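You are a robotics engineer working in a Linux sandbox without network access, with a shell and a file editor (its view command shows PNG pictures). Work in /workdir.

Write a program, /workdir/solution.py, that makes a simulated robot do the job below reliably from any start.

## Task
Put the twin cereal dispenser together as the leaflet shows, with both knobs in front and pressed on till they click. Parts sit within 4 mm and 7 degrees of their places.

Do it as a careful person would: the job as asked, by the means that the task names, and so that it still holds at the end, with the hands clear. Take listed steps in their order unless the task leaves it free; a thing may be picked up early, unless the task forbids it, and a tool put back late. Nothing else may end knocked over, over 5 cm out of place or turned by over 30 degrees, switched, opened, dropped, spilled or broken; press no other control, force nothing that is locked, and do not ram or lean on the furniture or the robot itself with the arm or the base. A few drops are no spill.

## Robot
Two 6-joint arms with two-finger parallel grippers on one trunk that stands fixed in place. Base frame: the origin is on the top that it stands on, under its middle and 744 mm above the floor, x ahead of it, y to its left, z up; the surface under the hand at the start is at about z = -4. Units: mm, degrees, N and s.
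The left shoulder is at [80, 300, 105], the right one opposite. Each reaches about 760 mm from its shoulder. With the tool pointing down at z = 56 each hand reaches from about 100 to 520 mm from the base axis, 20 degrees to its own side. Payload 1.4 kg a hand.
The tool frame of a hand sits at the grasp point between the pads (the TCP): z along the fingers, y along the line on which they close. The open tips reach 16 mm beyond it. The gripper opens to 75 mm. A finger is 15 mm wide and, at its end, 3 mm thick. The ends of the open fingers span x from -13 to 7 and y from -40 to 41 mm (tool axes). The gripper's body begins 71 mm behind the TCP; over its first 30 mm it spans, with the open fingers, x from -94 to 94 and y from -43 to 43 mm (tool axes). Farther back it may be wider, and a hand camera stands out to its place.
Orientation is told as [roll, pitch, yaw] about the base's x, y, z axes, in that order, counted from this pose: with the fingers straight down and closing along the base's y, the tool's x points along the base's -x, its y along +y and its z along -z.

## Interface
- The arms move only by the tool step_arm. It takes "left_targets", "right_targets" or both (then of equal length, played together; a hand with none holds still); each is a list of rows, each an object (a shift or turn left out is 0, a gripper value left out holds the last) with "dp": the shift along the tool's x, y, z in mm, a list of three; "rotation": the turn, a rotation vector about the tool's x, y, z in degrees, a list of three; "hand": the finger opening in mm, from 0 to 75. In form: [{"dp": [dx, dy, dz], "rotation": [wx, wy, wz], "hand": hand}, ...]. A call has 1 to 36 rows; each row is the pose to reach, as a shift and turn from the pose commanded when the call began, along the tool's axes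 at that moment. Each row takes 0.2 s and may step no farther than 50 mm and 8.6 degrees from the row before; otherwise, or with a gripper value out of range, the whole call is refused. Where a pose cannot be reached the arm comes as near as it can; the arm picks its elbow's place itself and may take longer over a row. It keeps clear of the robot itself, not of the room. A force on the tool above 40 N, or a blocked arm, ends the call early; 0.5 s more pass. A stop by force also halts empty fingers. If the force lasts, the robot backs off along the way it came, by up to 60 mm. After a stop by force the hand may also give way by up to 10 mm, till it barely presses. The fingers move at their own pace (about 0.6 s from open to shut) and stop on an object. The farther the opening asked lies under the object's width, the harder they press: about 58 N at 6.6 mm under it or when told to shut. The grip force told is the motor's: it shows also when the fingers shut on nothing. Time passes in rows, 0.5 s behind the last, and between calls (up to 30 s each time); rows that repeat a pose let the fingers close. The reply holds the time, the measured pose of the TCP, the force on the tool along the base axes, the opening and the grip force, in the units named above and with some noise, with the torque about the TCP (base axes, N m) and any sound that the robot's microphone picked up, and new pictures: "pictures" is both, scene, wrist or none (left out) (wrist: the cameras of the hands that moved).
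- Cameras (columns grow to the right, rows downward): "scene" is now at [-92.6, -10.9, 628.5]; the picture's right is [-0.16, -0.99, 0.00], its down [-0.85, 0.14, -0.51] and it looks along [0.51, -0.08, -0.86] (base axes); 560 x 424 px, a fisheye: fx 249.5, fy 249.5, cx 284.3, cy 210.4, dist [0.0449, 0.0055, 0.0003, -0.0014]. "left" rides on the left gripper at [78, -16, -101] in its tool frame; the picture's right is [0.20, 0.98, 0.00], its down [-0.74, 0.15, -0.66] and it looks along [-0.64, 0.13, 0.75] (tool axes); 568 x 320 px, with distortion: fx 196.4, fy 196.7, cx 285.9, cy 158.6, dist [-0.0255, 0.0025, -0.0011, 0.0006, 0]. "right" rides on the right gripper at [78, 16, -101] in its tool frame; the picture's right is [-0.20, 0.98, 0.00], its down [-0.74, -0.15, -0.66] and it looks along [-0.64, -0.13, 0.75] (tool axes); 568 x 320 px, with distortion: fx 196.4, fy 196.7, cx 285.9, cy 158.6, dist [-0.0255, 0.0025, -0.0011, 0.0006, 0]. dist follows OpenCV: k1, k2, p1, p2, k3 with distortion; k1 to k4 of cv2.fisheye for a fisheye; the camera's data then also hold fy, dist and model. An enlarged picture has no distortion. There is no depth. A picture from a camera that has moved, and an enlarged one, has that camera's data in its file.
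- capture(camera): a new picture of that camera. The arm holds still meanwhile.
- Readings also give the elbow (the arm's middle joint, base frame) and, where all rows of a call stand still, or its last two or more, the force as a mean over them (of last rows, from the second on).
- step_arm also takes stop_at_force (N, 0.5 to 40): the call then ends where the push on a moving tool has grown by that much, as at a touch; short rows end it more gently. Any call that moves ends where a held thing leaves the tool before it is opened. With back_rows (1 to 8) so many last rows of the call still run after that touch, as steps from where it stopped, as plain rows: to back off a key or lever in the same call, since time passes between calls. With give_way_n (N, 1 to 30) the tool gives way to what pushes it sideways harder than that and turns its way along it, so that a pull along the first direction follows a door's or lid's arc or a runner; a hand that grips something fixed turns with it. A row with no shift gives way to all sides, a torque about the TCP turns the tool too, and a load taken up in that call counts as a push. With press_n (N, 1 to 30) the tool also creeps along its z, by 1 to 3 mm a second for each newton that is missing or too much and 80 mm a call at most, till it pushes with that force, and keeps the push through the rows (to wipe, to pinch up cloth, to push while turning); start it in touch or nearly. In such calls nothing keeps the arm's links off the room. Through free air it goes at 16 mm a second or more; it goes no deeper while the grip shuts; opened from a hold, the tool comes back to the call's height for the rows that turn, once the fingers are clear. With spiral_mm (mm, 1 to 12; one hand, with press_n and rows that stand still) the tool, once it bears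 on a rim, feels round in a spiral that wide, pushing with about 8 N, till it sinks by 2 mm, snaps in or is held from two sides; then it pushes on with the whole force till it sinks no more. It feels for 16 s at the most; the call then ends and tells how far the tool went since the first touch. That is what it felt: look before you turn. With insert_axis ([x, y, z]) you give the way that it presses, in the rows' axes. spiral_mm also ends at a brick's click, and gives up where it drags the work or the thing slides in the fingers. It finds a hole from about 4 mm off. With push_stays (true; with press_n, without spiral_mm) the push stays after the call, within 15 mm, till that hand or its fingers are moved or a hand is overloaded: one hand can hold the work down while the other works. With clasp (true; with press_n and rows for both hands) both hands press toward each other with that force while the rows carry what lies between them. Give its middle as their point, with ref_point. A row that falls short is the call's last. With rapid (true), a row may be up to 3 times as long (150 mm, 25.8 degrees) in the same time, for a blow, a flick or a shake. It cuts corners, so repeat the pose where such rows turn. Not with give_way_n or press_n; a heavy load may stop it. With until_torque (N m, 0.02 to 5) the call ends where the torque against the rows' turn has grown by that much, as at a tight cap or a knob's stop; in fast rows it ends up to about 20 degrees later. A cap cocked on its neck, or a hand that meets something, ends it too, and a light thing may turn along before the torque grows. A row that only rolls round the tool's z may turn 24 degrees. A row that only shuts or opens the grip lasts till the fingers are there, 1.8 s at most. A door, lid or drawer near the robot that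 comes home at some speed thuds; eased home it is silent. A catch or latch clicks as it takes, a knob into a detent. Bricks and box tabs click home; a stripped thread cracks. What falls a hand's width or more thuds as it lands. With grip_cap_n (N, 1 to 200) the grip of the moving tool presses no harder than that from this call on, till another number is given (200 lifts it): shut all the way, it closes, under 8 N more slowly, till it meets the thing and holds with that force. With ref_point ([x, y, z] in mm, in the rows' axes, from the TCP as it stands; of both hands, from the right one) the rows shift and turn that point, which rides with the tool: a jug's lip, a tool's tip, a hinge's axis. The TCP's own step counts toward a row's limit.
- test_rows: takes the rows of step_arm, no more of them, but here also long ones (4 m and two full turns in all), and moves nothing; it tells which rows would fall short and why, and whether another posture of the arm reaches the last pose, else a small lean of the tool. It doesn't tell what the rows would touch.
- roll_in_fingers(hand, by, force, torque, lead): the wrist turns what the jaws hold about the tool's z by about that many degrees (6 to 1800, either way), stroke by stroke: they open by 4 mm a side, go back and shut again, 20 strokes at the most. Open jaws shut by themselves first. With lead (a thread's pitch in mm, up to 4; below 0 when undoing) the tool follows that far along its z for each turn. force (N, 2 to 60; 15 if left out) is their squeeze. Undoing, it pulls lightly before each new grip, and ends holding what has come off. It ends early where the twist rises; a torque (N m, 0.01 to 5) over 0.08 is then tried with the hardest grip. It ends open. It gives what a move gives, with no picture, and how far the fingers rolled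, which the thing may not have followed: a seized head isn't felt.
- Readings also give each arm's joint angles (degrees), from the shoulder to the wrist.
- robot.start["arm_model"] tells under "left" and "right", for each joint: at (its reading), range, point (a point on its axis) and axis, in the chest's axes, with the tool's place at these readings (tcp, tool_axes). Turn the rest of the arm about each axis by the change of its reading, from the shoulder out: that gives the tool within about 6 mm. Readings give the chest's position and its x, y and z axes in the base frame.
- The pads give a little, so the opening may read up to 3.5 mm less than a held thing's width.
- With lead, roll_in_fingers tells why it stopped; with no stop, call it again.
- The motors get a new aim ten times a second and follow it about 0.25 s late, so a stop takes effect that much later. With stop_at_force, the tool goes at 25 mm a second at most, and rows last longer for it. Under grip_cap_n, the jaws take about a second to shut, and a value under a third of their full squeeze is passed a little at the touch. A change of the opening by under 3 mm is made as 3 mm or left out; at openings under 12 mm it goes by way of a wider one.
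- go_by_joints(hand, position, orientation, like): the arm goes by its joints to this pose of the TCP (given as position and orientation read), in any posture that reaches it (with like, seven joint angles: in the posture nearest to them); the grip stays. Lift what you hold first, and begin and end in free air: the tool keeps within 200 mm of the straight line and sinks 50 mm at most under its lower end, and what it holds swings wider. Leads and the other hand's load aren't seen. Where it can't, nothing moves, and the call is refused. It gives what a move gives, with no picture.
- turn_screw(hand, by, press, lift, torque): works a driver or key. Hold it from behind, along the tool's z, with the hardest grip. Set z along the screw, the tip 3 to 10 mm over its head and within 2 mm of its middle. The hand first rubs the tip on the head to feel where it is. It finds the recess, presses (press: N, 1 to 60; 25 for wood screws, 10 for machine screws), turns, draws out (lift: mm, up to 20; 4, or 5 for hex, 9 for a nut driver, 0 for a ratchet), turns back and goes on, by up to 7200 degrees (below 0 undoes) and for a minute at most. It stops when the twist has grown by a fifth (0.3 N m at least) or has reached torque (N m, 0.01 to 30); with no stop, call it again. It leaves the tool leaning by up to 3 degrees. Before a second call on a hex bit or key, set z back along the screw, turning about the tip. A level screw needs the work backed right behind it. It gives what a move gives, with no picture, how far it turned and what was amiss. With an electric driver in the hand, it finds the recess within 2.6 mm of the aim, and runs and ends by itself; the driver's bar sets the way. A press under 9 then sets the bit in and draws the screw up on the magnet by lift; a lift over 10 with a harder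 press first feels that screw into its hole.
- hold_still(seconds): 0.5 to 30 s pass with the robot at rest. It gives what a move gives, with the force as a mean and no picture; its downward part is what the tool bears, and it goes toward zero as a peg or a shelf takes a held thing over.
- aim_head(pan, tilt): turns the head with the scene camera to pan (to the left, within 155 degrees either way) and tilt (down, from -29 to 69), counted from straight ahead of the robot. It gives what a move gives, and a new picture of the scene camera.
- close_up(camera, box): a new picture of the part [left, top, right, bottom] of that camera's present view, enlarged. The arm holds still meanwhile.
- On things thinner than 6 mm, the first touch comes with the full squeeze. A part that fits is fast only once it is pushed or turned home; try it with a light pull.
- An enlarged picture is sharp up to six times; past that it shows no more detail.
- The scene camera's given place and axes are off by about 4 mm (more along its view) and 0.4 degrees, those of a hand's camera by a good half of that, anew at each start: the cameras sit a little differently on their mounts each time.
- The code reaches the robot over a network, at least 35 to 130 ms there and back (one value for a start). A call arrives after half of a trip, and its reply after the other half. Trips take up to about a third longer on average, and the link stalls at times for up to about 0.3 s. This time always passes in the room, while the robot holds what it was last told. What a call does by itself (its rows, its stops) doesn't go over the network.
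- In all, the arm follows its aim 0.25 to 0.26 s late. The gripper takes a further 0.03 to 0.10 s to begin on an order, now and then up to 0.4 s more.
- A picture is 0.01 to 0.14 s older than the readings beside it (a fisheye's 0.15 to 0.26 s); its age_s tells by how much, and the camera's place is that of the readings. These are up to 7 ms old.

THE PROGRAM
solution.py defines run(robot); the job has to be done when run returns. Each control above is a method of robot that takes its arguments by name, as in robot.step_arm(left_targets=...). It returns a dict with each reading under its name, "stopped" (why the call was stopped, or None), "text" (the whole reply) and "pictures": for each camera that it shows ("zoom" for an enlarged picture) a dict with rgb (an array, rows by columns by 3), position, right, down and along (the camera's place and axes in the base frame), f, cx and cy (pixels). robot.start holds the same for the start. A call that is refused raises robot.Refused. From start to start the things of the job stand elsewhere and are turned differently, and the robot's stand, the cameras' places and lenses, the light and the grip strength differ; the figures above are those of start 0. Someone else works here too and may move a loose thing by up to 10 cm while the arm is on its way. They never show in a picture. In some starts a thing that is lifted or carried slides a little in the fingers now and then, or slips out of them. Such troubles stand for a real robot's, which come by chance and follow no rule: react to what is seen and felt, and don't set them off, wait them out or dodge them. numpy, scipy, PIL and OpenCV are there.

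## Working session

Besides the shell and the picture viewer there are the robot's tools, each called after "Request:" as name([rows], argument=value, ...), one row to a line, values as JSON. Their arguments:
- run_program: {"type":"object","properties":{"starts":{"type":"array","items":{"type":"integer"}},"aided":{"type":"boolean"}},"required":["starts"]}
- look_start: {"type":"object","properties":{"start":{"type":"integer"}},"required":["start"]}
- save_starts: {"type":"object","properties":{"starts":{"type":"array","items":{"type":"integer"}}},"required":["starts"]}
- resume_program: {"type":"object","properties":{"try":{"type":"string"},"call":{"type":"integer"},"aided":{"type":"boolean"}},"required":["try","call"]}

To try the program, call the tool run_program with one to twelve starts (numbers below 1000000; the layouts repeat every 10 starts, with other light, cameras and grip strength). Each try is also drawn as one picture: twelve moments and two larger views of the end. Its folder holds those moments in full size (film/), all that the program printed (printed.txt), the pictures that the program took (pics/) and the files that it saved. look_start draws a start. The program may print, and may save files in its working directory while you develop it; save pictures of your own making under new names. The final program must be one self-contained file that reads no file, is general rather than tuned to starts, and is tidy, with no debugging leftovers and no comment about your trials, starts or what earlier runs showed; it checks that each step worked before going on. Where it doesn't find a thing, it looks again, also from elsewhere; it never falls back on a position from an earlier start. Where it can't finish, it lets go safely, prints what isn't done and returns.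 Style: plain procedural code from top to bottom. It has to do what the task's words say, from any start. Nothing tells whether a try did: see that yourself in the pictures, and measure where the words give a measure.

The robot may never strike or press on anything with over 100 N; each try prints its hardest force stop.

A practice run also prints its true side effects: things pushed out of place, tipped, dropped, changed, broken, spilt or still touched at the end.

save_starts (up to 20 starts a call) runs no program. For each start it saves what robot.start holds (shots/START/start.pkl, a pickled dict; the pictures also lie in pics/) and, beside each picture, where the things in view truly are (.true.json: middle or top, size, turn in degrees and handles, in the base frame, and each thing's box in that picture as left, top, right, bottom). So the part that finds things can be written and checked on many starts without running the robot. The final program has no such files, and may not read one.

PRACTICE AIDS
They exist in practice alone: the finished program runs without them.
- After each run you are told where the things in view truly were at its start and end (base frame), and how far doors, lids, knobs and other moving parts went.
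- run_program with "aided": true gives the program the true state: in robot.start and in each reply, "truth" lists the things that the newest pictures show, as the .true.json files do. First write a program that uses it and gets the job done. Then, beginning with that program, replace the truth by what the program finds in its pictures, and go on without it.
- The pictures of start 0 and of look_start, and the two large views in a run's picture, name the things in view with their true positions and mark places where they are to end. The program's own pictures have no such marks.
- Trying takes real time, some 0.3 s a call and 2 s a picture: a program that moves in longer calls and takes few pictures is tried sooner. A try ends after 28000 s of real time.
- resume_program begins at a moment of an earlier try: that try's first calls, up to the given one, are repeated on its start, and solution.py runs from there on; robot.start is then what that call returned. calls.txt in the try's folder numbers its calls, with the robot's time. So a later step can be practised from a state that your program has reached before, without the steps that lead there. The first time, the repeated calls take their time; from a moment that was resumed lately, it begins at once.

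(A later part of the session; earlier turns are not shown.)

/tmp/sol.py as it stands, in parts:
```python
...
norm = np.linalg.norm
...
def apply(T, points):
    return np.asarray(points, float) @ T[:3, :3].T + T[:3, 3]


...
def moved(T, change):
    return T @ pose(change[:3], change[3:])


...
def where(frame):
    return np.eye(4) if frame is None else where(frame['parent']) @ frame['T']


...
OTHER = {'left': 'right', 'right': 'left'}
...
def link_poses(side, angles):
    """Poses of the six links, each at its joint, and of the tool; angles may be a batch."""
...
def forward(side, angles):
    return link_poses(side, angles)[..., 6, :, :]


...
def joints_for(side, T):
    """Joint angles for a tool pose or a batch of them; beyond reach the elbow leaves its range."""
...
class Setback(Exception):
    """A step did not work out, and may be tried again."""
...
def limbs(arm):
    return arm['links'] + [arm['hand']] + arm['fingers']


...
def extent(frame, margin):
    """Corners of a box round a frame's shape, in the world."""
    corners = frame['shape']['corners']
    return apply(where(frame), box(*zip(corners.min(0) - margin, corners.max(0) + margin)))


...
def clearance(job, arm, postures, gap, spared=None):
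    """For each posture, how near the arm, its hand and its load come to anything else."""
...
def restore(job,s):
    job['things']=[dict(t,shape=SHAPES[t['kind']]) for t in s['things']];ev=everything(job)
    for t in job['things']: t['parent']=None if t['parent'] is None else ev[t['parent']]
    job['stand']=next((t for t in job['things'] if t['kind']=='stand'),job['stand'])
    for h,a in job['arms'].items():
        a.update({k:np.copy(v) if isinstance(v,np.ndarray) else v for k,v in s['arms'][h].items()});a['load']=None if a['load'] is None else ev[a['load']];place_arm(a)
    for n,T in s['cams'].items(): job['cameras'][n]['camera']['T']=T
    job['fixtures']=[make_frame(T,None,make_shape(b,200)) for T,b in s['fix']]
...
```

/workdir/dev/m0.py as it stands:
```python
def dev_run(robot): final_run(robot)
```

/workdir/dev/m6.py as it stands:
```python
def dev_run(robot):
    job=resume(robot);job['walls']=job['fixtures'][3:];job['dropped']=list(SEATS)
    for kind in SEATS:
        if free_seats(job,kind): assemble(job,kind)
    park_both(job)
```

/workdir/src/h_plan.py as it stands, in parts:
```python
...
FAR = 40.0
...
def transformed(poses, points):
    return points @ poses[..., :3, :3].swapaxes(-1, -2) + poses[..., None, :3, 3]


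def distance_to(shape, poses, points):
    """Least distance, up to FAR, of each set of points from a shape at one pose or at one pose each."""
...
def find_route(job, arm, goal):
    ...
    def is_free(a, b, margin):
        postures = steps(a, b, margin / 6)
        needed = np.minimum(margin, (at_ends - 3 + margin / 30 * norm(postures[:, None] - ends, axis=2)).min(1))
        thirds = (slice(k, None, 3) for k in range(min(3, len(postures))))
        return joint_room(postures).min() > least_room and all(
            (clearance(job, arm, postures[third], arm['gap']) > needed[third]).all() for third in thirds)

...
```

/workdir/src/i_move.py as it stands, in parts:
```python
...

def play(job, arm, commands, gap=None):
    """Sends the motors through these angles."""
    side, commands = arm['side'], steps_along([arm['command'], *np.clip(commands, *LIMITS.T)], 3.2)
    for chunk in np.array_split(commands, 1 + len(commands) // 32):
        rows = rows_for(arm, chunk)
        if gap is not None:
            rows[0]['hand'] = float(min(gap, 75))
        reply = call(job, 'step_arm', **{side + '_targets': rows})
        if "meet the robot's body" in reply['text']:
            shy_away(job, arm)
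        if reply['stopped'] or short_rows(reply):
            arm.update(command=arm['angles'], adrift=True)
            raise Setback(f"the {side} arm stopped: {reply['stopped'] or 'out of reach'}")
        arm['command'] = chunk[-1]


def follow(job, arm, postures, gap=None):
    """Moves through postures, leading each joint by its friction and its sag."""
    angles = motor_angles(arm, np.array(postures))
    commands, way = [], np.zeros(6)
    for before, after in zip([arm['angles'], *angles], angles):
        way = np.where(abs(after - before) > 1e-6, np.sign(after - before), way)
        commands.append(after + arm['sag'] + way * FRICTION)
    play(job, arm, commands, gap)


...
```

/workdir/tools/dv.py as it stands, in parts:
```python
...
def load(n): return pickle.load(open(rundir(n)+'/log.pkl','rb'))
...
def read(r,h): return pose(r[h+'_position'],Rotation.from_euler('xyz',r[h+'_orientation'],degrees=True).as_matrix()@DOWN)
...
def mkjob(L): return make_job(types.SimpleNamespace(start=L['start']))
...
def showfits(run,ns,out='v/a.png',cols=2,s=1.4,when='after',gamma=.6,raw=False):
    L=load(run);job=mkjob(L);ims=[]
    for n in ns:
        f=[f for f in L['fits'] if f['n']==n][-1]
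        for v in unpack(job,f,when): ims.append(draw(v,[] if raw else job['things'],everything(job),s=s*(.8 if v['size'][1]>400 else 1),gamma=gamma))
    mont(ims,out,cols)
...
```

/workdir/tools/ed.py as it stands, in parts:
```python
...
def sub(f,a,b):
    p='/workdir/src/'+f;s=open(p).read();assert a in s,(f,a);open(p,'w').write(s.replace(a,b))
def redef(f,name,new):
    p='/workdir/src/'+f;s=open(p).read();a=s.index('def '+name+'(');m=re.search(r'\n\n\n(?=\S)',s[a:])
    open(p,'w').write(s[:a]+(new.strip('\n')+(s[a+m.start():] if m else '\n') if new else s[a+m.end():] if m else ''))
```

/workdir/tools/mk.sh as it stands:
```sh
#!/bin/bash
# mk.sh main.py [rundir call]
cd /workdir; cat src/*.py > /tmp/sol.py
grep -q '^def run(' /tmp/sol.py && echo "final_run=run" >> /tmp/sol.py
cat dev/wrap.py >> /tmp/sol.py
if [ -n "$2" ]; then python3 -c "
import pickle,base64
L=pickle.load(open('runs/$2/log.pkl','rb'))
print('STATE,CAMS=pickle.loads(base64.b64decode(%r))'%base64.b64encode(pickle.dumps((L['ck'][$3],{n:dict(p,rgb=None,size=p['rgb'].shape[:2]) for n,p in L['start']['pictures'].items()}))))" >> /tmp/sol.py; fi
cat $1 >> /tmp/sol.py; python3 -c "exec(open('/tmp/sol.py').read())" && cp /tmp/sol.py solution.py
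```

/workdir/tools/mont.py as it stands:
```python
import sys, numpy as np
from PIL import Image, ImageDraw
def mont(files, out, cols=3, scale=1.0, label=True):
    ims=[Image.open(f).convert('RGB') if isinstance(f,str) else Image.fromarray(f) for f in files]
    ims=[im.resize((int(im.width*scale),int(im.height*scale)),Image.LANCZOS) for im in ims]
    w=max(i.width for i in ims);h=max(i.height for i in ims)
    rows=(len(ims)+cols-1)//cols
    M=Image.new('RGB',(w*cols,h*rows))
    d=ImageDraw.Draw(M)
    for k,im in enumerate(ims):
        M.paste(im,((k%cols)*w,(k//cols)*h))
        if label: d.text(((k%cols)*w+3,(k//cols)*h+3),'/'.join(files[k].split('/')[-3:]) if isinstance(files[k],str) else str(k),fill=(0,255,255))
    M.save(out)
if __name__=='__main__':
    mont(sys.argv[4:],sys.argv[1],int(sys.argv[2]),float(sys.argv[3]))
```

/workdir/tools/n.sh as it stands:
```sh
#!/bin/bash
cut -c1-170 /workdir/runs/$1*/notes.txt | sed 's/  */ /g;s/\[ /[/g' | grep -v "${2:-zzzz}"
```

Request:
resume_program(try="025_start224", call=487)

```text
start 224: the program ran to its end; ended at 1799 s after 1380 calls; force stops 0; side effects: none; picture: runs/026_start224/film.png
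truly, at the start (base frame, mm): dispenser stand middle [438.0, 32.0, 52.0], turned -91.0 degrees; dispenser chute middle [211.0, 148.0, 26.0], turned -128.0 degrees; paddle wheel middle [272.0, 330.0, 16.0], turned -118.0 degrees; cereal hopper middle [457.0, 271.0, 70.0], turned -114.0 degrees; hopper lid middle [463.0, 454.0, 12.0], turned -111.0 degrees; dispenser chute middle [222.0, -148.0, 26.0], turned -91.0 degrees; paddle wheel middle [314.0, -182.0, 16.0], turned -109.0 degrees; cereal hopper middle [494.0, -212.0, 70.0], turned -109.0 degrees; hopper lid middle [328.0, -330.0, 12.0], turned -102.0 degrees; dispenser knob middle [314.0, 418.0, 12.0], turned -123.0 degrees; dispenser knob middle [203.0, -323.0, 12.0], turned -82.0 degrees; oatmeal box middle [646.0, -375.0, 80.0], turned -102.0 degrees; oatmeal box middle [616.0, -522.0, 80.0], turned -102.0 degrees; cereal dispenser leaflet middle [678.0, 383.0, 128.0], turned -104.0 degrees
truly, at the end (base frame, mm): dispenser stand middle [204.0, 231.0, 52.0], turned -97.0 degrees; dispenser chute middle [204.0, 295.0, 121.0], turned -97.0 degrees; paddle wheel middle [198.0, 296.0, 135.0], turned -97.0 degrees; cereal hopper middle [457.0, 410.0, 70.0], turned -109.0 degrees; hopper lid middle [476.0, 499.0, 12.0], turned -107.0 degrees; dispenser chute middle [189.0, 169.0, 121.0], turned -97.0 degrees; paddle wheel middle [183.0, 170.0, 135.0], turned -97.0 degrees; cereal hopper middle [396.0, 292.0, 50.0], turned 69.0 degrees; hopper lid middle [328.0, -330.0, 12.0], turned -102.0 degrees; dispenser knob middle [158.0, 301.0, 135.0], turned -97.0 degrees; dispenser knob middle [143.0, 175.0, 135.0], turned -97.0 degrees
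Trying again: a hopper is not where it was.
Trying again: a hopper is not where it was.
Trying again: a hopper is not where it was.
Trying again: a hopper is not where it was.
Trying again: a hopper lies so that no hand can take it.
Trying again: a hopper lies so that no hand can take it.
Trying again: a hopper lies so that no hand can take it.
Trying again: a hopper lies so that no hand can take it.
Trying again: a hopper lies so that no hand can take it.
Trying again: a hopper lies so that no hand can take it.
Trying again: a hopper lies so that no hand can take it.
Trying again: a hopper lies so that no hand can take it.
Trying again: a hopper lies so that no hand can take it.
Trying again: a hopper lies so that no hand can take it.
Trying again: a hopper lies so that no hand can take it.
Trying again: a hopper lies so that no hand can take it.
Trying again: a hopper lies so that no hand can take it.
1380 1799s EXC Traceback (most recent call last):
  File "solution.py", line 1756, in run
    try: dev_run(robot)
         ~~~~~~~^^^^^^^
  File "solution.py", line 1771, in dev_run
    if free_seats(job,kind): assemble(job,kind)
                             ~~~~~~~~^^^^^^^^^^
  File "solution.py", line 1674, in assemble
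    raise Failure(f'a {kind} could not be seated')
<run_path>.Failure: a hopper could not be seated
```

```bash
cd /workdir; tools/n.sh 026_start224 'camfit\|best_fit' | cut -c1-200 | head -70
```

```text
0 0s CHECKPOINT hopper
245 711s plan hopper right -0.54 145.00 [453. -399.] [282. 201. 55.]
248 775s measure hopper False 0.32 d [0. 0. 0. 0. 0. 0.]
249 777s gap 81.80 75.00
250 779s SETBACK a hopper is not where it was
251 782s CHECKPOINT hopper
352 787s plan hopper right -0.63 137.50 [453. -399.] [181. -24. 55.]
355 828s measure hopper False 0.34 d [0. 0. 0. 0. 0. 0.]
355 828s measure hopper True 0.32 d [0. -0.2 -1.8 0.8 0. -0. ] r[-0.3 -0.5 1.2 0.2 0. -0.3]
356 831s glide 1 [-1.53 -0.41 -2.2 ] sag [-0.13 -0.23 -0.15 -0.31 -0.18 0.04]
357 831s measure hopper False 0.31 d [0. 0. 0. 0. 0. 0.]
357 831s measure hopper True 0.31 d [0. 0.8 -0.8 0.1 0. -0. ] r[0.5 -0.8 -0.1 0.1 0.3 -0.1]
362 848s glide 5 [-0.19 0.45 -1.76] sag [0.07 -0.12 -0.06 -0.17 -0.1 0.05]
363 848s measure hopper False 0.41 d [0. 0. 0. 0. 0. 0.]
363 848s measure hopper False 0.16 d [0. 0. 0. 0. 0. 0.]
364 849s gap 81.80 75.00
365 851s SETBACK a hopper is not where it was
366 854s CHECKPOINT hopper
652 859s plan hopper right -4.01 152.50 [463. -409.] [196. 203. 55.]
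655 929s measure hopper False 0.33 d [0. 0. 0. 0. 0. 0.]
656 931s gap 81.80 75.00
657 933s SETBACK a hopper is not where it was
658 936s CHECKPOINT hopper
874 942s plan hopper right -0.86 135.00 [464. -408.] [156. -17. 55.]
877 1002s measure hopper False 0.35 d [0. 0. 0. 0. 0. 0.]
877 1002s measure hopper True 0.29 d [0. 1.1 0.2 0.5 0. -0. ] r[0.4 1. -3.3 -0.4 0.6 1. ]
878 1005s glide 1 [-0.69 0.32 -0.68] sag [-0.07 -0.11 -0.26 0. -0.11 0.16]
879 1005s measure hopper False 0.37 d [0. 0. 0. 0. 0. 0.]
879 1005s measure hopper True 0.28 d [0. -0.4 2. 0.7 0. -0. ] r[0.1 0.1 -0.5 0. -0.1 -0.1]
880 1008s glide 1 [-0.1 0.46 0.7 ] sag [0.03 -0.02 -0.24 -0.08 0.23 -0.01]
881 1008s measure hopper False 0.40 d [0. 0. 0. 0. 0. 0.]
881 1008s measure hopper False 0.22 d [0. 0. 0. 0. 0. 0.]
882 1009s gap 81.80 75.00
883 1011s SETBACK a hopper is not where it was
884 1014s CHECKPOINT hopper
983 1019s plan hopper right -1.98 142.50 [464. -408.] [261. 215. 55.]
986 1058s measure hopper False 0.34 d [0. 0. 0. 0. 0. 0.]
986 1058s measure hopper True 0.28 d [0. 0. -2. 0.1 -0. -0. ] r[0.2 -0.1 0.4 -0. 0.3 -0.1]
987 1062s glide 1 [0.48 1.15 -1.62] sag [-0.12 -0.23 -0.25 0.01 -0.03 -0.03]
988 1062s measure hopper False 0.37 d [0. 0. 0. 0. 0. 0.]
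988 1062s measure hopper True 0.35 d [0. 0.2 -2.5 -0.6 0. 0. ] r[-0.4 -0.3 0.4 0. 0.1 -0.1]
989 1065s glide 1 [0.1 -0.71 0.91] sag [-0.04 -0.11 -0.32 0.19 -0.04 -0.04]
990 1065s measure hopper False 0.45 d [0. 0. 0. 0. 0. 0.]
990 1065s measure hopper True 0.37 d [0. -0.1 0.7 -0. 0. 0. ] r[-0.5 -0.2 0.4 -0. -0.2 -0.1]
991 1066s gap 0 66.80
993 1068s measure hopper True 0.46 d [3.6 -0. -0.6 0. -2.8 0. ] r[0. 0. 0. 0. 0. 0.]
996 1086s measure hopper False 0.26 d [0. 0. 0. 0. 0. 0.]
1004 1106s glide 8 [66.74 -3.98 24.2 ] sag [8.66 5.85 4.38 7.48 -8.74 3.31]
1007 1110s gap 76.80 72.90
1008 1113s CHECKPOINT hopper
1040 1126s SETBACK a hopper lies so that no hand can take it
1041 1173s CHECKPOINT hopper
1057 1175s SETBACK a hopper lies so that no hand can take it
1058 1205s CHECKPOINT hopper
1072 1205s SETBACK a hopper lies so that no hand can take it
1073 1236s CHECKPOINT hopper
1088 1236s SETBACK a hopper lies so that no hand can take it
1089 1266s CHECKPOINT hopper
1103 1266s SETBACK a hopper lies so that no hand can take it
1104 1297s CHECKPOINT hopper
1119 1297s SETBACK a hopper lies so that no hand can take it
1120 1328s CHECKPOINT hopper
1156 1383s SETBACK a hopper lies so that no hand can take it
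1157 1394s CHECKPOINT hopper
1194 1448s SETBACK a hopper lies so that no hand can take it
1195 1459s CHECKPOINT hopper
1220 1495s SETBACK a hopper lies so that no hand can take it
1221 1506s CHECKPOINT hopper
1258 1562s SETBACK a hopper lies so that no hand can take it
1259 1573s CHECKPOINT hopper
```

View /workdir/runs/026_start224/film.png

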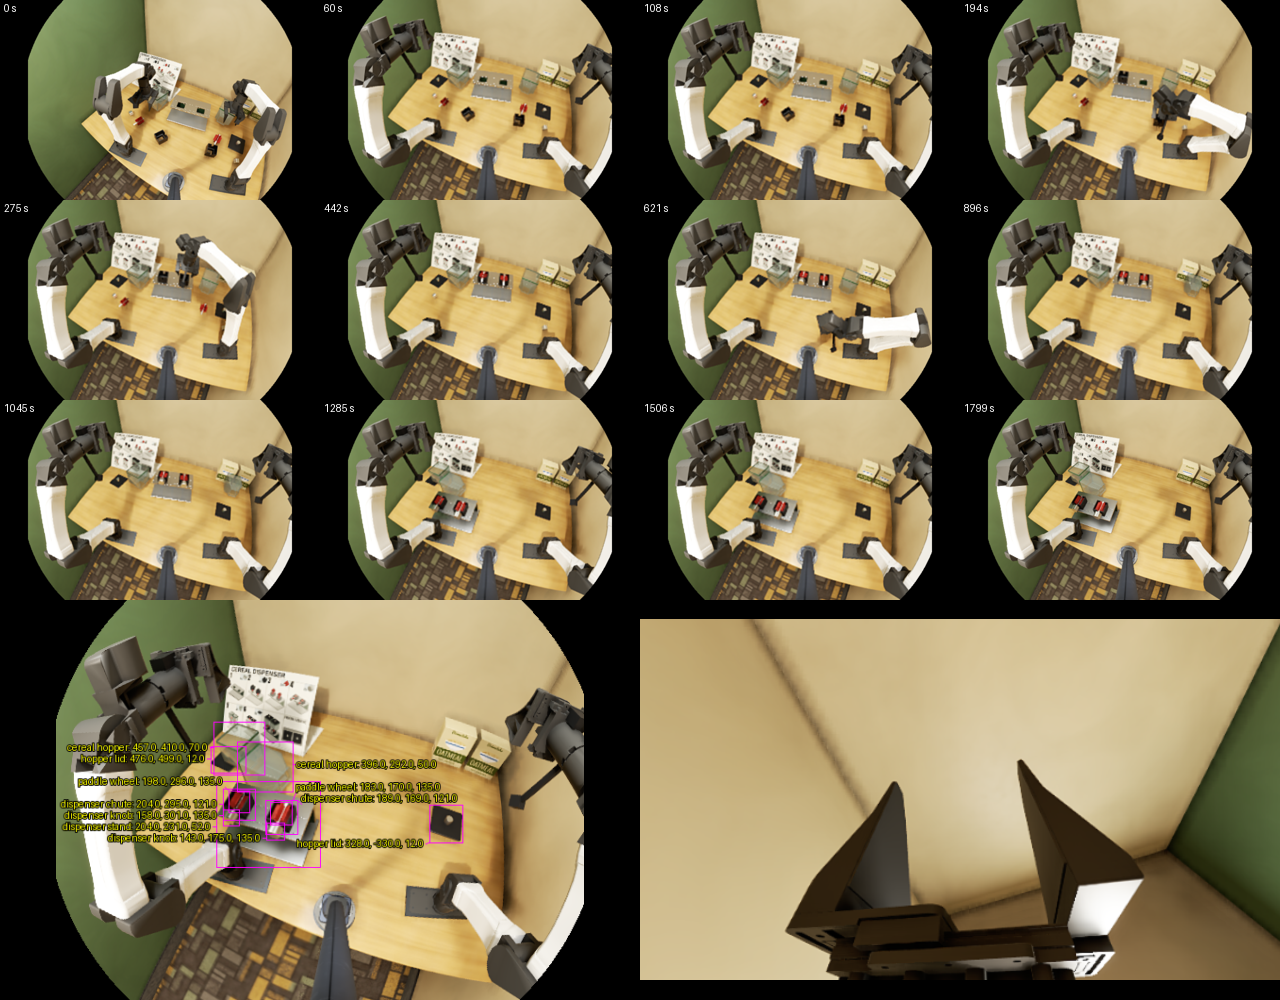

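```bash
cd /workdir && cat > /tmp/a.py <<'E'
exec(open('tools/dv.py').read())
L=load((26,224));job=mkjob(L);f=[f for f in L['fits'] if f['n']==993][-1];restore(job,f['after']);arm=job['arms']['right']
print('at start',clearance(job,arm,arm['posture'],arm['gap']),'without walls',clearance(dict(job,fixtures=job['fixtures'][:3]),arm,arm['posture'],arm['gap']))
for n in (994,995):
    e=L['log'][n-1];T0=forward('right',e[4]['right']['command'])
    q=joints_for('right',np.array([moved(T0,np.r_[r['dp'],r['rotation']]) for r in e[2]['right_targets']]))
    print(n,clearance(dict(job,fixtures=[]),arm,q,arm['gap']).round(),e[3]['right_wrist_force'])
for n in range(997,1008): print(n,L['log'][n-1][3].get('right_wrist_force'),end=' ')
showfits((26,224),[357,363,881,990,993,996],cols=3,s=1.0)
E
python3 /tmp/a.py
```

```text
at start [-70.13] without walls [ 9.79]
994 [ 15.00  -5.00 -13.00 -20.00 -27.00 -34.00 -41.00 -38.00 -34.00 -31.00 -27.00 -23.00 -20.00 -16.00 -13.00  -9.00  -6.00  -6.00  -6.00  -6.00  -6.00] [3.5, -11.2, -0.7]
995 [-6.00 -4.00 -5.00 -6.00 -5.00 -4.00 -1.00  2.00 11.00  2.00  6.00 11.00 18.00 19.00 24.00 29.00 29.00 27.00 26.00 24.00 22.00] [12.7, -6.4, 1.2]
997 [13.1, -10.2, 8.3] 998 [15.6, -10.3, 13.2] 999 [15.4, -12.1, 14.5] 1000 [16.1, -14.0, 16.6] 1001 [16.8, -12.3, 17.2] 1002 [18.5, -13.5, 18.9] 1003 [19.9, -15.2, 19.5] 1004 [20.4, -14.8, 20.2] 1005 [20.3, -17.3, 22.9] 1006 [14.6, -14.7, 18.6] 1007 [14.5, -15.1, 17.2] 
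```

View /workdir/v/a.png

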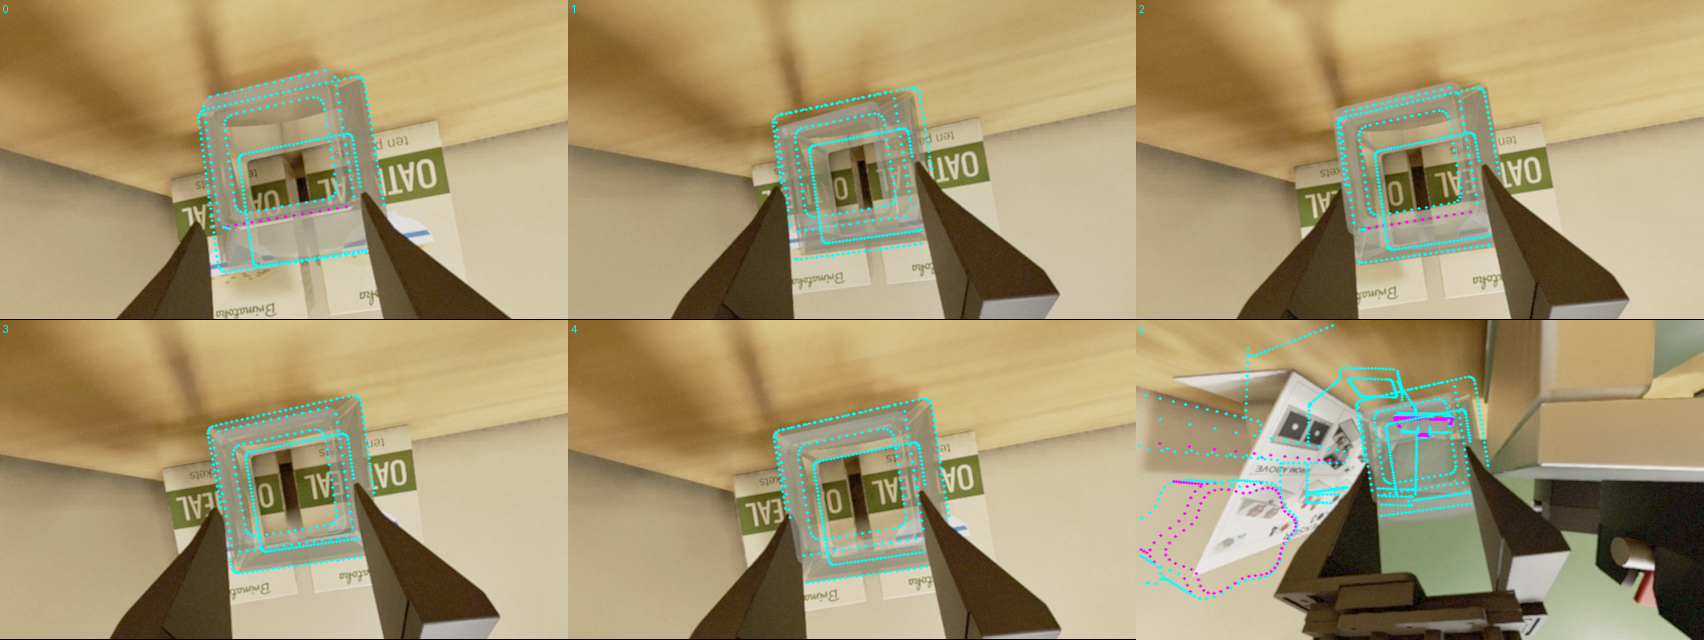

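```bash
cd /workdir && cat dev/t20.py; grep -n 'clearance(' src/*.py dev/t_plan.py; cat > /tmp/a.py <<'E'
exec(open('tools/dv.py').read())
for d in sorted(glob.glob('runs/02[345]*/log.pkl')):
    L=pickle.load(open(d,'rb'));skip=set()
    for l in open(d[:-7]+'notes.txt'):
        if ' press ' in l: n=int(l.split()[0]);skip|={n,n+1,n+2,n+3}
        if ' down ' in l: skip.add(int(l.split()[0]))
    v=[(round(float(abs(a['command']-a['angles']).max()),1),n) for (n,c,k,r,_),(_,_,_,_,A) in zip(L['log'],L['log'][1:]) if 0]
    o=[]
    for e,nx in zip(L['log'],L['log'][1:]):
        if e[1]=='step_arm' and e[0] not in skip:
            s='left' if 'left_targets' in e[2] else 'right'
            o.append((round(float(abs(nx[4][s]['command']-e[4][s]['angles']).max()),1),e[0]))
    print(d[5:17],sorted(o)[-4:],'sag',max(abs(a['sag']).max() for e in L['log'] for a in e[4].values()).round(1))
E
python3 /tmp/a.py
```

```text
__name__='x'
exec(open('/workdir/dev/t_plan.py').read())
for s in range(10):
    job=layout(s);t0=time.time();o=[]
    for kind in SEATS:
        o.append(kind[0].upper())
        for _ in range(2):
            seat=free_seats(job,kind)[0];side=apply(inv(job['stand']['T']),where(seat)[:3,3])[1]
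            thing=max(loose_parts(job,kind),key=lambda t:side*t['T'][1,3])
            for _ in range(4):
                p=plan_next_move(job,thing,seat);arm=p['arm'];a0=arm['angles'];g,w,_=(c[p['grasp']] for c in GRASPS[kind])
                arm.update(angles=motor_angles(arm,p['postures'][2]),load=thing,gap=w);place_arm(arm);thing.update(parent=arm['hand'],T=inv(g))
                T=off_seat(kind,seat,SEAT_DEPTH[kind]+22) if p['seat']['parent'] else pose([0,0,LIFT])@p['seat']['T']
                route=min([find_route(job,arm,joints_for(arm['side'],T@g)) for _ in range(8)],key=lambda r:effort(job,arm,r))
                if route is None: o.append('NONE')
                else:
                    P=route;z=(forward(arm['side'],P)@inv(g))[:,2,3]
                    o.append('%d/%d/%d'%(len(P),z.max()-T[2,3],clearance(job,arm,P[3:-3] if len(P)>6 else P,w).min()))
                thing.update(T=p['seat']['T'],parent=p['seat']['parent']);arm.update(angles=a0,load=None);place_arm(arm)
                if thing['parent']: break
    print(s,*o,'%ds'%(time.time()-t0),flush=True)
src/h_plan.py:37:def clearance(job, arm, postures, gap, spared=None):
src/h_plan.py:82:    at_ends, least_room = clearance(job, arm, ends, arm['gap']), min(0, joint_room(ends).min() - 1)
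src/h_plan.py:89:            (clearance(job, arm, postures[third], arm['gap']) > needed[third]).all() for third in thirds)
src/h_plan.py:110:    nearness = np.maximum(0, 25 - clearance(job, arm, route, arm['gap']))
src/h_plan.py:179:        end['free'][k] = clearance(job, end['arm'], end['postures'][k], gap, thing).min() + allowance
src/i_move.py:161:        if at_ease and clearance(job, arm, posture, 75)[0] > 30:
src/j_job.py:370:        if clearance(job, arm, arm['posture'], arm['gap'])[0] < 3:
src/j_job.py:382:    if clearance(job, arm, joints_for(arm['side'], away), 12, thing)[0] > 10:
023_start200 [(2.5, 533), (2.7, 422), (2.7, 469), (2.9, 472)] sag 2.1
023_start201 [(2.7, 698), (2.9, 663), (3.0, 601), (5.9, 405)] sag 2.3
023_start202 [(2.7, 855), (2.9, 857), (3.1, 852), (6.1, 508)] sag 2.3
023_start203 [(2.8, 634), (2.9, 624), (3.0, 631), (3.4, 633)] sag 2.4
023_start204 [(2.4, 635), (2.4, 639), (2.6, 598), (3.0, 592)] sag 2.0
023_start205 [(3.3, 870), (3.4, 857), (3.5, 881), (3.5, 963)] sag 2.8
023_start206 [(2.3, 547), (2.4, 597), (3.1, 593), (5.9, 669)] sag 2.4
023_start207 [(2.5, 584), (2.6, 543), (2.6, 580), (2.8, 540)] sag 2.2
023_start208 [(2.5, 526), (2.7, 574), (2.8, 521), (2.9, 138)] sag 2.2
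024_start210 [(2.9, 547), (3.0, 548), (3.1, 545), (3.2, 546)] sag 2.4
024_start211 [(2.6, 526), (2.9, 568), (2.9, 573), (3.3, 375)] sag 2.1
024_start212 [(2.2, 879), (2.5, 625), (2.5, 744), (2.8, 708)] sag 2.0
024_start213 [(2.5, 548), (2.6, 189), (2.6, 499), (2.8, 495)] sag 2.0
024_start214 [(2.7, 535), (2.7, 536), (2.8, 534), (2.9, 538)] sag 2.2
024_start215 [(3.7, 757), (3.7, 1099), (4.0, 756), (5.2, 735)] sag 3.0
024_start216 [(2.2, 548), (2.3, 546), (2.7, 627), (2.8, 549)] sag 2.3
024_start217 [(2.7, 558), (2.8, 550), (2.8, 552), (2.8, 602)] sag 2.2
024_start218 [(2.2, 576), (2.2, 580), (2.3, 530), (2.3, 575)] sag 2.4
024_start219 [(2.2, 631), (2.3, 583), (2.3, 624), (2.7, 588)] sag 1.8
024_start229 [(2.4, 816), (2.4, 851), (2.4, 852), (2.5, 815)] sag 1.9
025_start220 [(2.2, 600), (2.3, 606), (2.5, 595), (2.6, 604)] sag 2.0
025_start221 [(2.4, 691), (2.5, 644), (2.6, 639), (2.9, 648)] sag 2.1
025_start222 [(2.3, 704), (2.4, 652), (2.5, 657), (2.9, 660)] sag 1.9
025_start223 [(2.9, 553), (2.9, 555), (3.0, 554), (3.2, 548)] sag 2.4
025_start224 [(2.3, 871), (2.3, 874), (2.3, 5464), (2.9, 1438)] sag 2.5
025_start225 [(2.7, 662), (2.7, 663), (2.7, 668), (2.9, 656)] sag 2.1
025_start226 [(2.7, 525), (2.7, 528), (2.8, 527), (2.9, 526)] sag 2.2
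025_start227 [(3.1, 537), (3.1, 670), (3.4, 535), (3.4, 536)] sag 2.7
025_start228 [(1.7, 1148), (1.9, 1280), (2.1, 1080), (2.5, 1516)] sag 1.6
025_start249 [(2.5, 941), (2.6, 946), (2.8, 983), (3.0, 942)] sag 2.2
```

```bash
cd /workdir && tools/n.sh 023_start206 'camfit\|best_fit' | awk '$1>=660 && $1<=680' | cut -c1-200; python3 - <<'E'
exec(open('/workdir/tools/dv.py').read())
L=load((23,206))
for n in (668,669,670):
    e=L['log'][n-1];s='left' if 'left_targets' in e[2] else 'right'
    print(n,e[1],s,len(e[2].get(s+'_targets',[])),L['log'][n][4][s]['command']-e[4][s]['angles'],e[4][s]['angles'],e[3].get(s+'_wrist_force'),e[3]['text'][:100])
L=load((26,224))
for n in range(994,1008):
    e=L['log'][n-1];print(n,L['log'][n][4]['right']['command']-e[4]['right']['angles'])
E
timeout 550 python3 dev/t20.py
```

```text
660 1004s glide 1 [0.06 -0.05 -0.95] sag [-0.1 -0.23 -0.38 0.19 -0.12 -0.22]
661 1004s measure lid True 0.61 d [0.8 -0.2 0. 0. 0. -0.3] r[0. 0.3 -0.2 -0. -0.1 0. ]
662 1007s glide 1 [0.26 0.04 0.28] sag [-0.06 -0.43 -0.01 -0.28 -0.02 -0.09]
663 1007s measure lid True 0.66 d [-0.4 -0. 0. 0. 0. -0.2] r[-0.1 -0.2 0.3 0.1 -0.1 0. ]
664 1008s gap 0 24.60
666 1010s measure lid True 0.67 d [1.9 0.5 -0.1 0.5 -0.1 1.1] r[0. 0. 0. 0. 0. 0.]
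670 1032s watching True [-34. -37. 105. 50. 13. 6.]
673 1032s measure lid True 0.63 d [-1. -0.7 0.2 0.1 0.3 -0.4] l[2.4 1. 3.2 -0. 0.6 -0.2] r[-1.9 0.8 -1. 0.1 -0.1 -0.2]
674 1036s glide 1 [0.02 -0.79 0.3 ] sag [0.01 0.71 -1.36 0.54 0.24 0.16]
677 1036s measure lid True 0.66 d [-0.3 0. 0.1 0. 0. -0.1] l[-0.4 0.1 -0. 0. -0. 0. ] r[0.4 0.1 0.4 -0.1 -0.1 -0.1]
677 1036s line_up lid [0.1 -0.52 6.77 0.31 -0.38 0.27]
668 step_arm right 23 [ 0.17  0.59 -1.27 -0.14 -0.56 -0.46] [ 42.54  11.15  42.66  76.43  34.22  28.36] [0.3, -0.7, -2.9] time: 1022.5
left_position: [281.9, 299.1, 426.1]
left_orientation: [-12.5, -80.2, 11.6]
left_wrist_
669 step_arm right 23 [ 0.25  3.08 -5.88  2.68 -0.06 -0.48] [ 50.98  30.19  19.88  84.64  27.02  20.02] [-0.6, -0.3, -1.9] time: 1027.8
left_position: [281.9, 299.1, 426.1]
left_orientation: [-12.5, -80.2, 11.6]
left_wrist_
670 step_arm left 15 [-0.09  0.31  0.29 -0.39  0.49  0.36] [-32.42 -36.44 106.91  50.97  15.75   5.28] [0.3, -0.9, 1.2] time: 1031.5
left_position: [250.5, 130.1, 295.7]
left_orientation: [-7.1, -59.6, -42.5]
left_wrist_
994 [  3.63  -0.29  -1.08  -1.23 -16.13   0.41]
995 [  6.05   1.22  -0.09   1.81 -14.65   0.28]
996 [  6.05   1.22  -0.09   1.81 -14.65   0.28]
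997 [  7.68   2.54   2.77   3.62 -15.97   1.94]
998 [  7.03   4.09   3.14   6.21 -15.80   2.74]
999 [  7.71   4.54   3.89   6.80 -16.38   2.75]
1000 [  8.37   5.42   3.80   8.44 -17.04   2.93]
1001 [  9.05   5.80   4.45   9.19 -17.56   3.18]
1002 [  9.68   6.43   4.54  10.48 -18.20   3.43]
1003 [ 10.31   6.77   5.10  11.17 -18.86   3.60]
1004 [ 10.93   7.10   5.24  12.20 -19.49   3.90]
1005 [ 10.88   8.14   5.56  11.78 -19.49   4.26]
1006 [  8.14   6.85   3.77   9.17 -11.70   3.83]
1007 [  8.17   6.86   3.80   9.42 -12.29   4.03]
0 C 40/91/26 38/39/32 31/65/24 W 41/27/24 20/18/26 K 61/0/25 22/0/25 H 26/61/28 19/61/24 L 48/68/32 60/40/25 15s
1 C 27/8/26 18/24/25 W 66/6/25 17/9/23 K 81/23/25 51/136/26 H 35/85/22 36/23/23 L 47/38/27 50/31/26 11s
2 C 28/8/27 26/42/26 36/25/25 W 32/31/25 21/25/25 K 52/0/26 29/16/18 40/0/25 H 28/45/20 31/26/26 L 51/78/24 60/30/23 19s
3 C 28/27/26 35/9/30 43/12/27 W 40/19/17 50/27/25 K 42/0/27 62/69/27 H 27/55/26 37/26/20 L 42/81/28 14/5/32 34/51/25 15s
4 C 35/6/24 36/8/26 W 54/27/24 36/18/28 K 62/0/30 29/45/22 29/0/32 H 41/23/22 28/30/18 L 48/24/27 56/50/26 16s
5 C 16/3/27 30/15/27 26/30/25 W 38/126/29 25/33/26 44/9/26 K 75/38/25 34/0/30 H 34/34/20 33/60/29 L 46/52/26 8/0/30 30/31/25 19s
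6 C 30/19/26 39/11/26 W 43/11/26 16/25/27 K 47/0/28 20/5/18 30/1/25 H 25/19/22 16/34/22 L 43/32/27 68/80/32 16s
7 C 28/15/25 47/46/23 43/14/27 W 35/29/24 50/31/25 K 39/0/27 43/23/25 H 29/58/22 19/100/23 L 48/56/24 57/96/24 15s
8 C 30/31/27 35/48/27 36/52/25 W 57/30/15 27/17/26 K 50/13/24 24/1/24 42/0/26 H 26/102/28 36/127/26 L 38/27/26 16/6/32 54/36/25 28s
9 C 18/2/17 15/2/31 28/36/26 34/23/26 31/16/29 W 38/32/23 26/30/29 K 48/63/25 40/75/24 38/0/26 H 25/38/21 16/25/24 L 54/65/32 30/65/27 33s
```

```bash
cd /workdir && cat > /tmp/e.py <<'E'
exec(open('tools/ed.py').read())
redef('h_plan.py','clearance','''
def clearances(job, arm, postures, gap, spared=None):
    """For each posture, how near the arm and its load come to the table, to the arm itself and to each other thing."""
    links = link_poses(arm['side'], np.atleast_2d(postures))
    parts = [arm['hand']['shape']['surface']]
    parts += [finger['shape']['surface'] + [0, sign * gap / 2, 0] for finger, sign in zip(arm['fingers'], (1, -1))]
    if arm['load'] is not None and arm['load'] is not spared:
        parts.append(apply(arm['load']['T'], arm['load']['shape']['surface']))
    hand = transformed(links[:, 6], np.vstack(parts))
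    points = np.concatenate([hand] + [transformed(links[:, k], arm['links'][k]['shape']['surface']) for k in (2, 3)], 1)
    distances = [points[..., 2].min(1)] + [distance_to(arm['links'][k]['shape'], links[:, k], hand) - 8 for k in (0, 1)]
    low, high = points.min(1) - FAR, points.max(1) + FAR
    for frame in job['things'] + job['fixtures'] + limbs(job['arms'][OTHER[arm['side']]]):
        corners = extent(frame, 0)
        near = ((corners.max(0) > low) & (corners.min(0) < high)).all(1)
        distances.append(np.full(len(links), FAR))
        if near.any() and frame is not spared and frame is not arm['load']:
            distances[-1][near] = distance_to(frame['shape'], where(frame), points[near])
    return np.transpose(distances)
''')
sub('h_plan.py',"at_ends, least_room = clearance(job","at_ends, least_room = clearances(job")
sub('h_plan.py',"""        needed = np.minimum(margin, (at_ends - 3 + margin / 30 * norm(postures[:, None] - ends, axis=2)).min(1))
""","""        from_ends = norm(postures[:, None] - ends, axis=2, keepdims=True)
        needed = np.minimum(margin, (np.minimum(at_ends, 15) - 3 + margin / 30 * from_ends).min(1))
""")
sub('h_plan.py',"(clearance(job, arm, postures[third]","(clearances(job, arm, postures[third]")
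sub('h_plan.py',"25 - clearance(job, arm, route, arm['gap']))","25 - clearances(job, arm, route, arm['gap']).min(1))")
sub('h_plan.py',"= clearance(job, end['arm']","= clearances(job, end['arm']")
sub('i_move.py',"clearance(job, arm, posture, 75)[0]","clearances(job, arm, posture, 75).min()")
sub('j_job.py',"clearance(job, arm, arm['posture'], arm['gap'])[0]","clearances(job, arm, arm['posture'], arm['gap']).min()")
sub('j_job.py',"clearance(job, arm, joints_for(arm['side'], away), 12, thing)[0]","clearances(job, arm, joints_for(arm['side'], away), 12, thing).min()")
sub('i_move.py','''def play(job, arm, commands, gap=None):
    """Sends the motors through these angles."""''','''def play(job, arm, commands, gap=None, most_lag=np.inf):
    """Sends the motors through these angles; eases off and gives up where they lag behind by more than so much."""''')
sub('i_move.py','''        arm['command'] = chunk[-1]
''','''        arm['command'] = chunk[-1]
        if abs(arm['command'] - arm['angles']).max() > most_lag:
            play(job, arm, [arm['angles']])
            arm['sag'] = np.zeros(6)
            raise Setback(f'something is in the way of the {side} arm')
''')
sub('i_move.py',"    play(job, arm, commands, gap)\n","    play(job, arm, commands, gap, 8)\n")
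E
python3 /tmp/e.py; sed -i 's/clearance(job/clearances(job/' dev/t20.py; timeout 550 python3 dev/t20.py
```

```text
0 C 43/8/24 38/39/32 33/6/25 W 38/10/28 21/20/24 K 56/22/25 22/4/25 H 26/26/18 17/43/22 L 46/72/23 61/12/24 16s
1 C 27/8/26 18/24/25 W 61/14/23 17/20/27 K 81/42/24 52/130/21 H 33/55/22 35/35/19 L 44/27/24 48/25/28 14s
2 C 28/8/27 28/49/23 36/7/26 W 26/13/26 22/65/25 K 47/22/20 35/26/24 50/0/26 H 27/31/18 29/44/25 L 52/29/25 58/8/25 25s
3 C 28/27/26 35/9/30 43/12/27 W 40/6/19 47/11/25 K 33/0/25 60/72/27 H 26/32/24 39/19/17 L 46/45/25 9/0/30 33/55/32 20s
4 C 35/6/24 36/8/26 W 54/27/24 35/5/24 K 63/49/28 41/17/23 26/0/32 H 36/60/27 30/63/22 L 46/83/30 56/13/26 21s
5 C 16/3/27 30/31/25 26/45/26 W 36/120/23 25/26/26 43/11/26 K 76/30/22 33/0/22 H 37/24/28 40/23/25 L 49/29/28 15/0/29 30/70/27 24s
6 C 30/19/26 39/11/26 W 43/11/26 16/1/20 K 54/6/24 13/0/19 24/0/25 H 28/41/24 18/39/21 L 47/12/25 67/23/28 19s
7 C 27/19/22 48/89/27 45/10/24 W 44/45/25 53/7/23 K 37/0/23 41/36/26 H 25/51/19 20/52/27 L 44/48/27 58/36/27 16s
8 C 30/31/27 34/125/26 36/10/25 W 54/28/19 26/18/25 K 43/0/25 19/13/26 41/0/26 H 27/90/23 39/12/18 L 35/57/31 17/0/26 57/13/24 27s
9 C 18/2/17 15/2/31 28/36/26 34/4/25 31/8/26 W 36/26/27 27/33/24 K 48/57/25 29/60/22 41/0/31 H 27/32/24 15/24/22 L 57/75/23 31/115/31 36s
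```

```bash
cd /workdir && tools/mk.sh dev/m6.py 025_start224 487 && echo ok
```

```text
ok
```

Request:
resume_program(try="025_start224", call=487)

```text
start 224: the program ran to its end; ended at 1751 s after 1821 calls; force stops 0; side effects: none; picture: runs/027_start224/film.png
truly, at the start (base frame, mm): dispenser stand middle [438.0, 32.0, 52.0], turned -91.0 degrees; dispenser chute middle [211.0, 148.0, 26.0], turned -128.0 degrees; paddle wheel middle [272.0, 330.0, 16.0], turned -118.0 degrees; cereal hopper middle [457.0, 271.0, 70.0], turned -114.0 degrees; hopper lid middle [463.0, 454.0, 12.0], turned -111.0 degrees; dispenser chute middle [222.0, -148.0, 26.0], turned -91.0 degrees; paddle wheel middle [314.0, -182.0, 16.0], turned -109.0 degrees; cereal hopper middle [494.0, -212.0, 70.0], turned -109.0 degrees; hopper lid middle [328.0, -330.0, 12.0], turned -102.0 degrees; dispenser knob middle [314.0, 418.0, 12.0], turned -123.0 degrees; dispenser knob middle [203.0, -323.0, 12.0], turned -82.0 degrees; oatmeal box middle [646.0, -375.0, 80.0], turned -102.0 degrees; oatmeal box middle [616.0, -522.0, 80.0], turned -102.0 degrees; cereal dispenser leaflet middle [678.0, 383.0, 128.0], turned -104.0 degrees
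truly, at the end (base frame, mm): dispenser stand middle [438.0, 32.0, 52.0], turned -91.0 degrees; dispenser chute middle [432.0, 97.0, 121.0], turned -91.0 degrees; paddle wheel middle [426.0, 97.0, 135.0], turned -91.0 degrees; cereal hopper middle [430.0, -32.0, 219.0], turned -90.0 degrees; hopper lid middle [433.0, 97.0, 304.0], turned -91.0 degrees; dispenser chute middle [430.0, -31.0, 121.0], turned -90.0 degrees; paddle wheel middle [424.0, -32.0, 135.0], turned -90.0 degrees; cereal hopper middle [433.0, 97.0, 219.0], turned -1.0 degrees; hopper lid middle [429.0, -31.0, 304.0], turned -90.0 degrees; dispenser knob middle [386.0, 98.0, 135.0], turned -91.0 degrees; dispenser knob middle [384.0, -32.0, 135.0], turned -90.0 degrees
Trying again: a hopper is not where it was.
Trying again: a hopper is not where it was.
Trying again: a hopper lies so that no hand can take it.
Trying again: a hopper is not where it was.
Trying again: the left arm stopped: stopped in row 7 (left hand): the held thing left the tool; the commanded pose is now the measured one.
```

```bash
cd /workdir && tools/n.sh 027_start224 'camfit\|best_fit' | grep 'plan\|SETBACK\|seated\|REPLY' | cut -c1-150; rm -rf /tmp/src_027; cp -r src /tmp/src_027; tools/mk.sh dev/m0.py && echo built
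```

```text
239 711s plan hopper right -0.55 145.00 [453. -399.] [282. 201. 55.]
244 775s SETBACK a hopper is not where it was
346 783s plan hopper right -0.64 137.50 [453. -399.] [181. -24. 55.]
353 828s SETBACK a hopper is not where it was
370 836s plan hopper left 10.69 57.50 [461. 271.] [437. -32. 150.]
421 942s seated hopper [-0.62 -0.71 -0.11 0.06 -0.52 -0.53] 0.60 0.54
1298 1019s SETBACK a hopper lies so that no hand can take it
1443 1285s plan hopper right -2.95 130.00 [453. -399.] [247. 200. 55.]
1448 1321s SETBACK a hopper is not where it was
1634 1327s plan hopper right -4.49 145.00 [453. -399.] [302. 243. 55.]
1667 1463s plan hopper left 10.47 60.00 [305. 252.] [437. 97. 150.]
1704 1523s seated hopper [0.27 0.1 -0.1 0.56 -0.12 -0.13] 0.62 0.56
1712 1540s plan lid right 9.49 52.50 [334. -333.] [436. -33. 293.]
1757 1612s seated lid [-0.24 0.2 0.36 0.04 -0.09 -0. ] 0.61 0.55
1761 1626s plan lid left 9.85 50.00 [468. 455.] [438. 98. 292.]
1771 1650s REPLY step_arm stopped in row 7 (left hand): the held thing left the tool; the commanded pose is now the measured one {}
1771 1650s SETBACK the left arm stopped: stopped in row 7 (left hand): the held thing left the tool; the commanded pose is now the measured one
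1782 1667s plan lid left 9.77 52.50 [464. 458.] [439. 99. 292.]
1819 1736s seated lid [0.95 -0.1 0.48 0.12 -0.03 -0.42] 0.56 0.50
built
```

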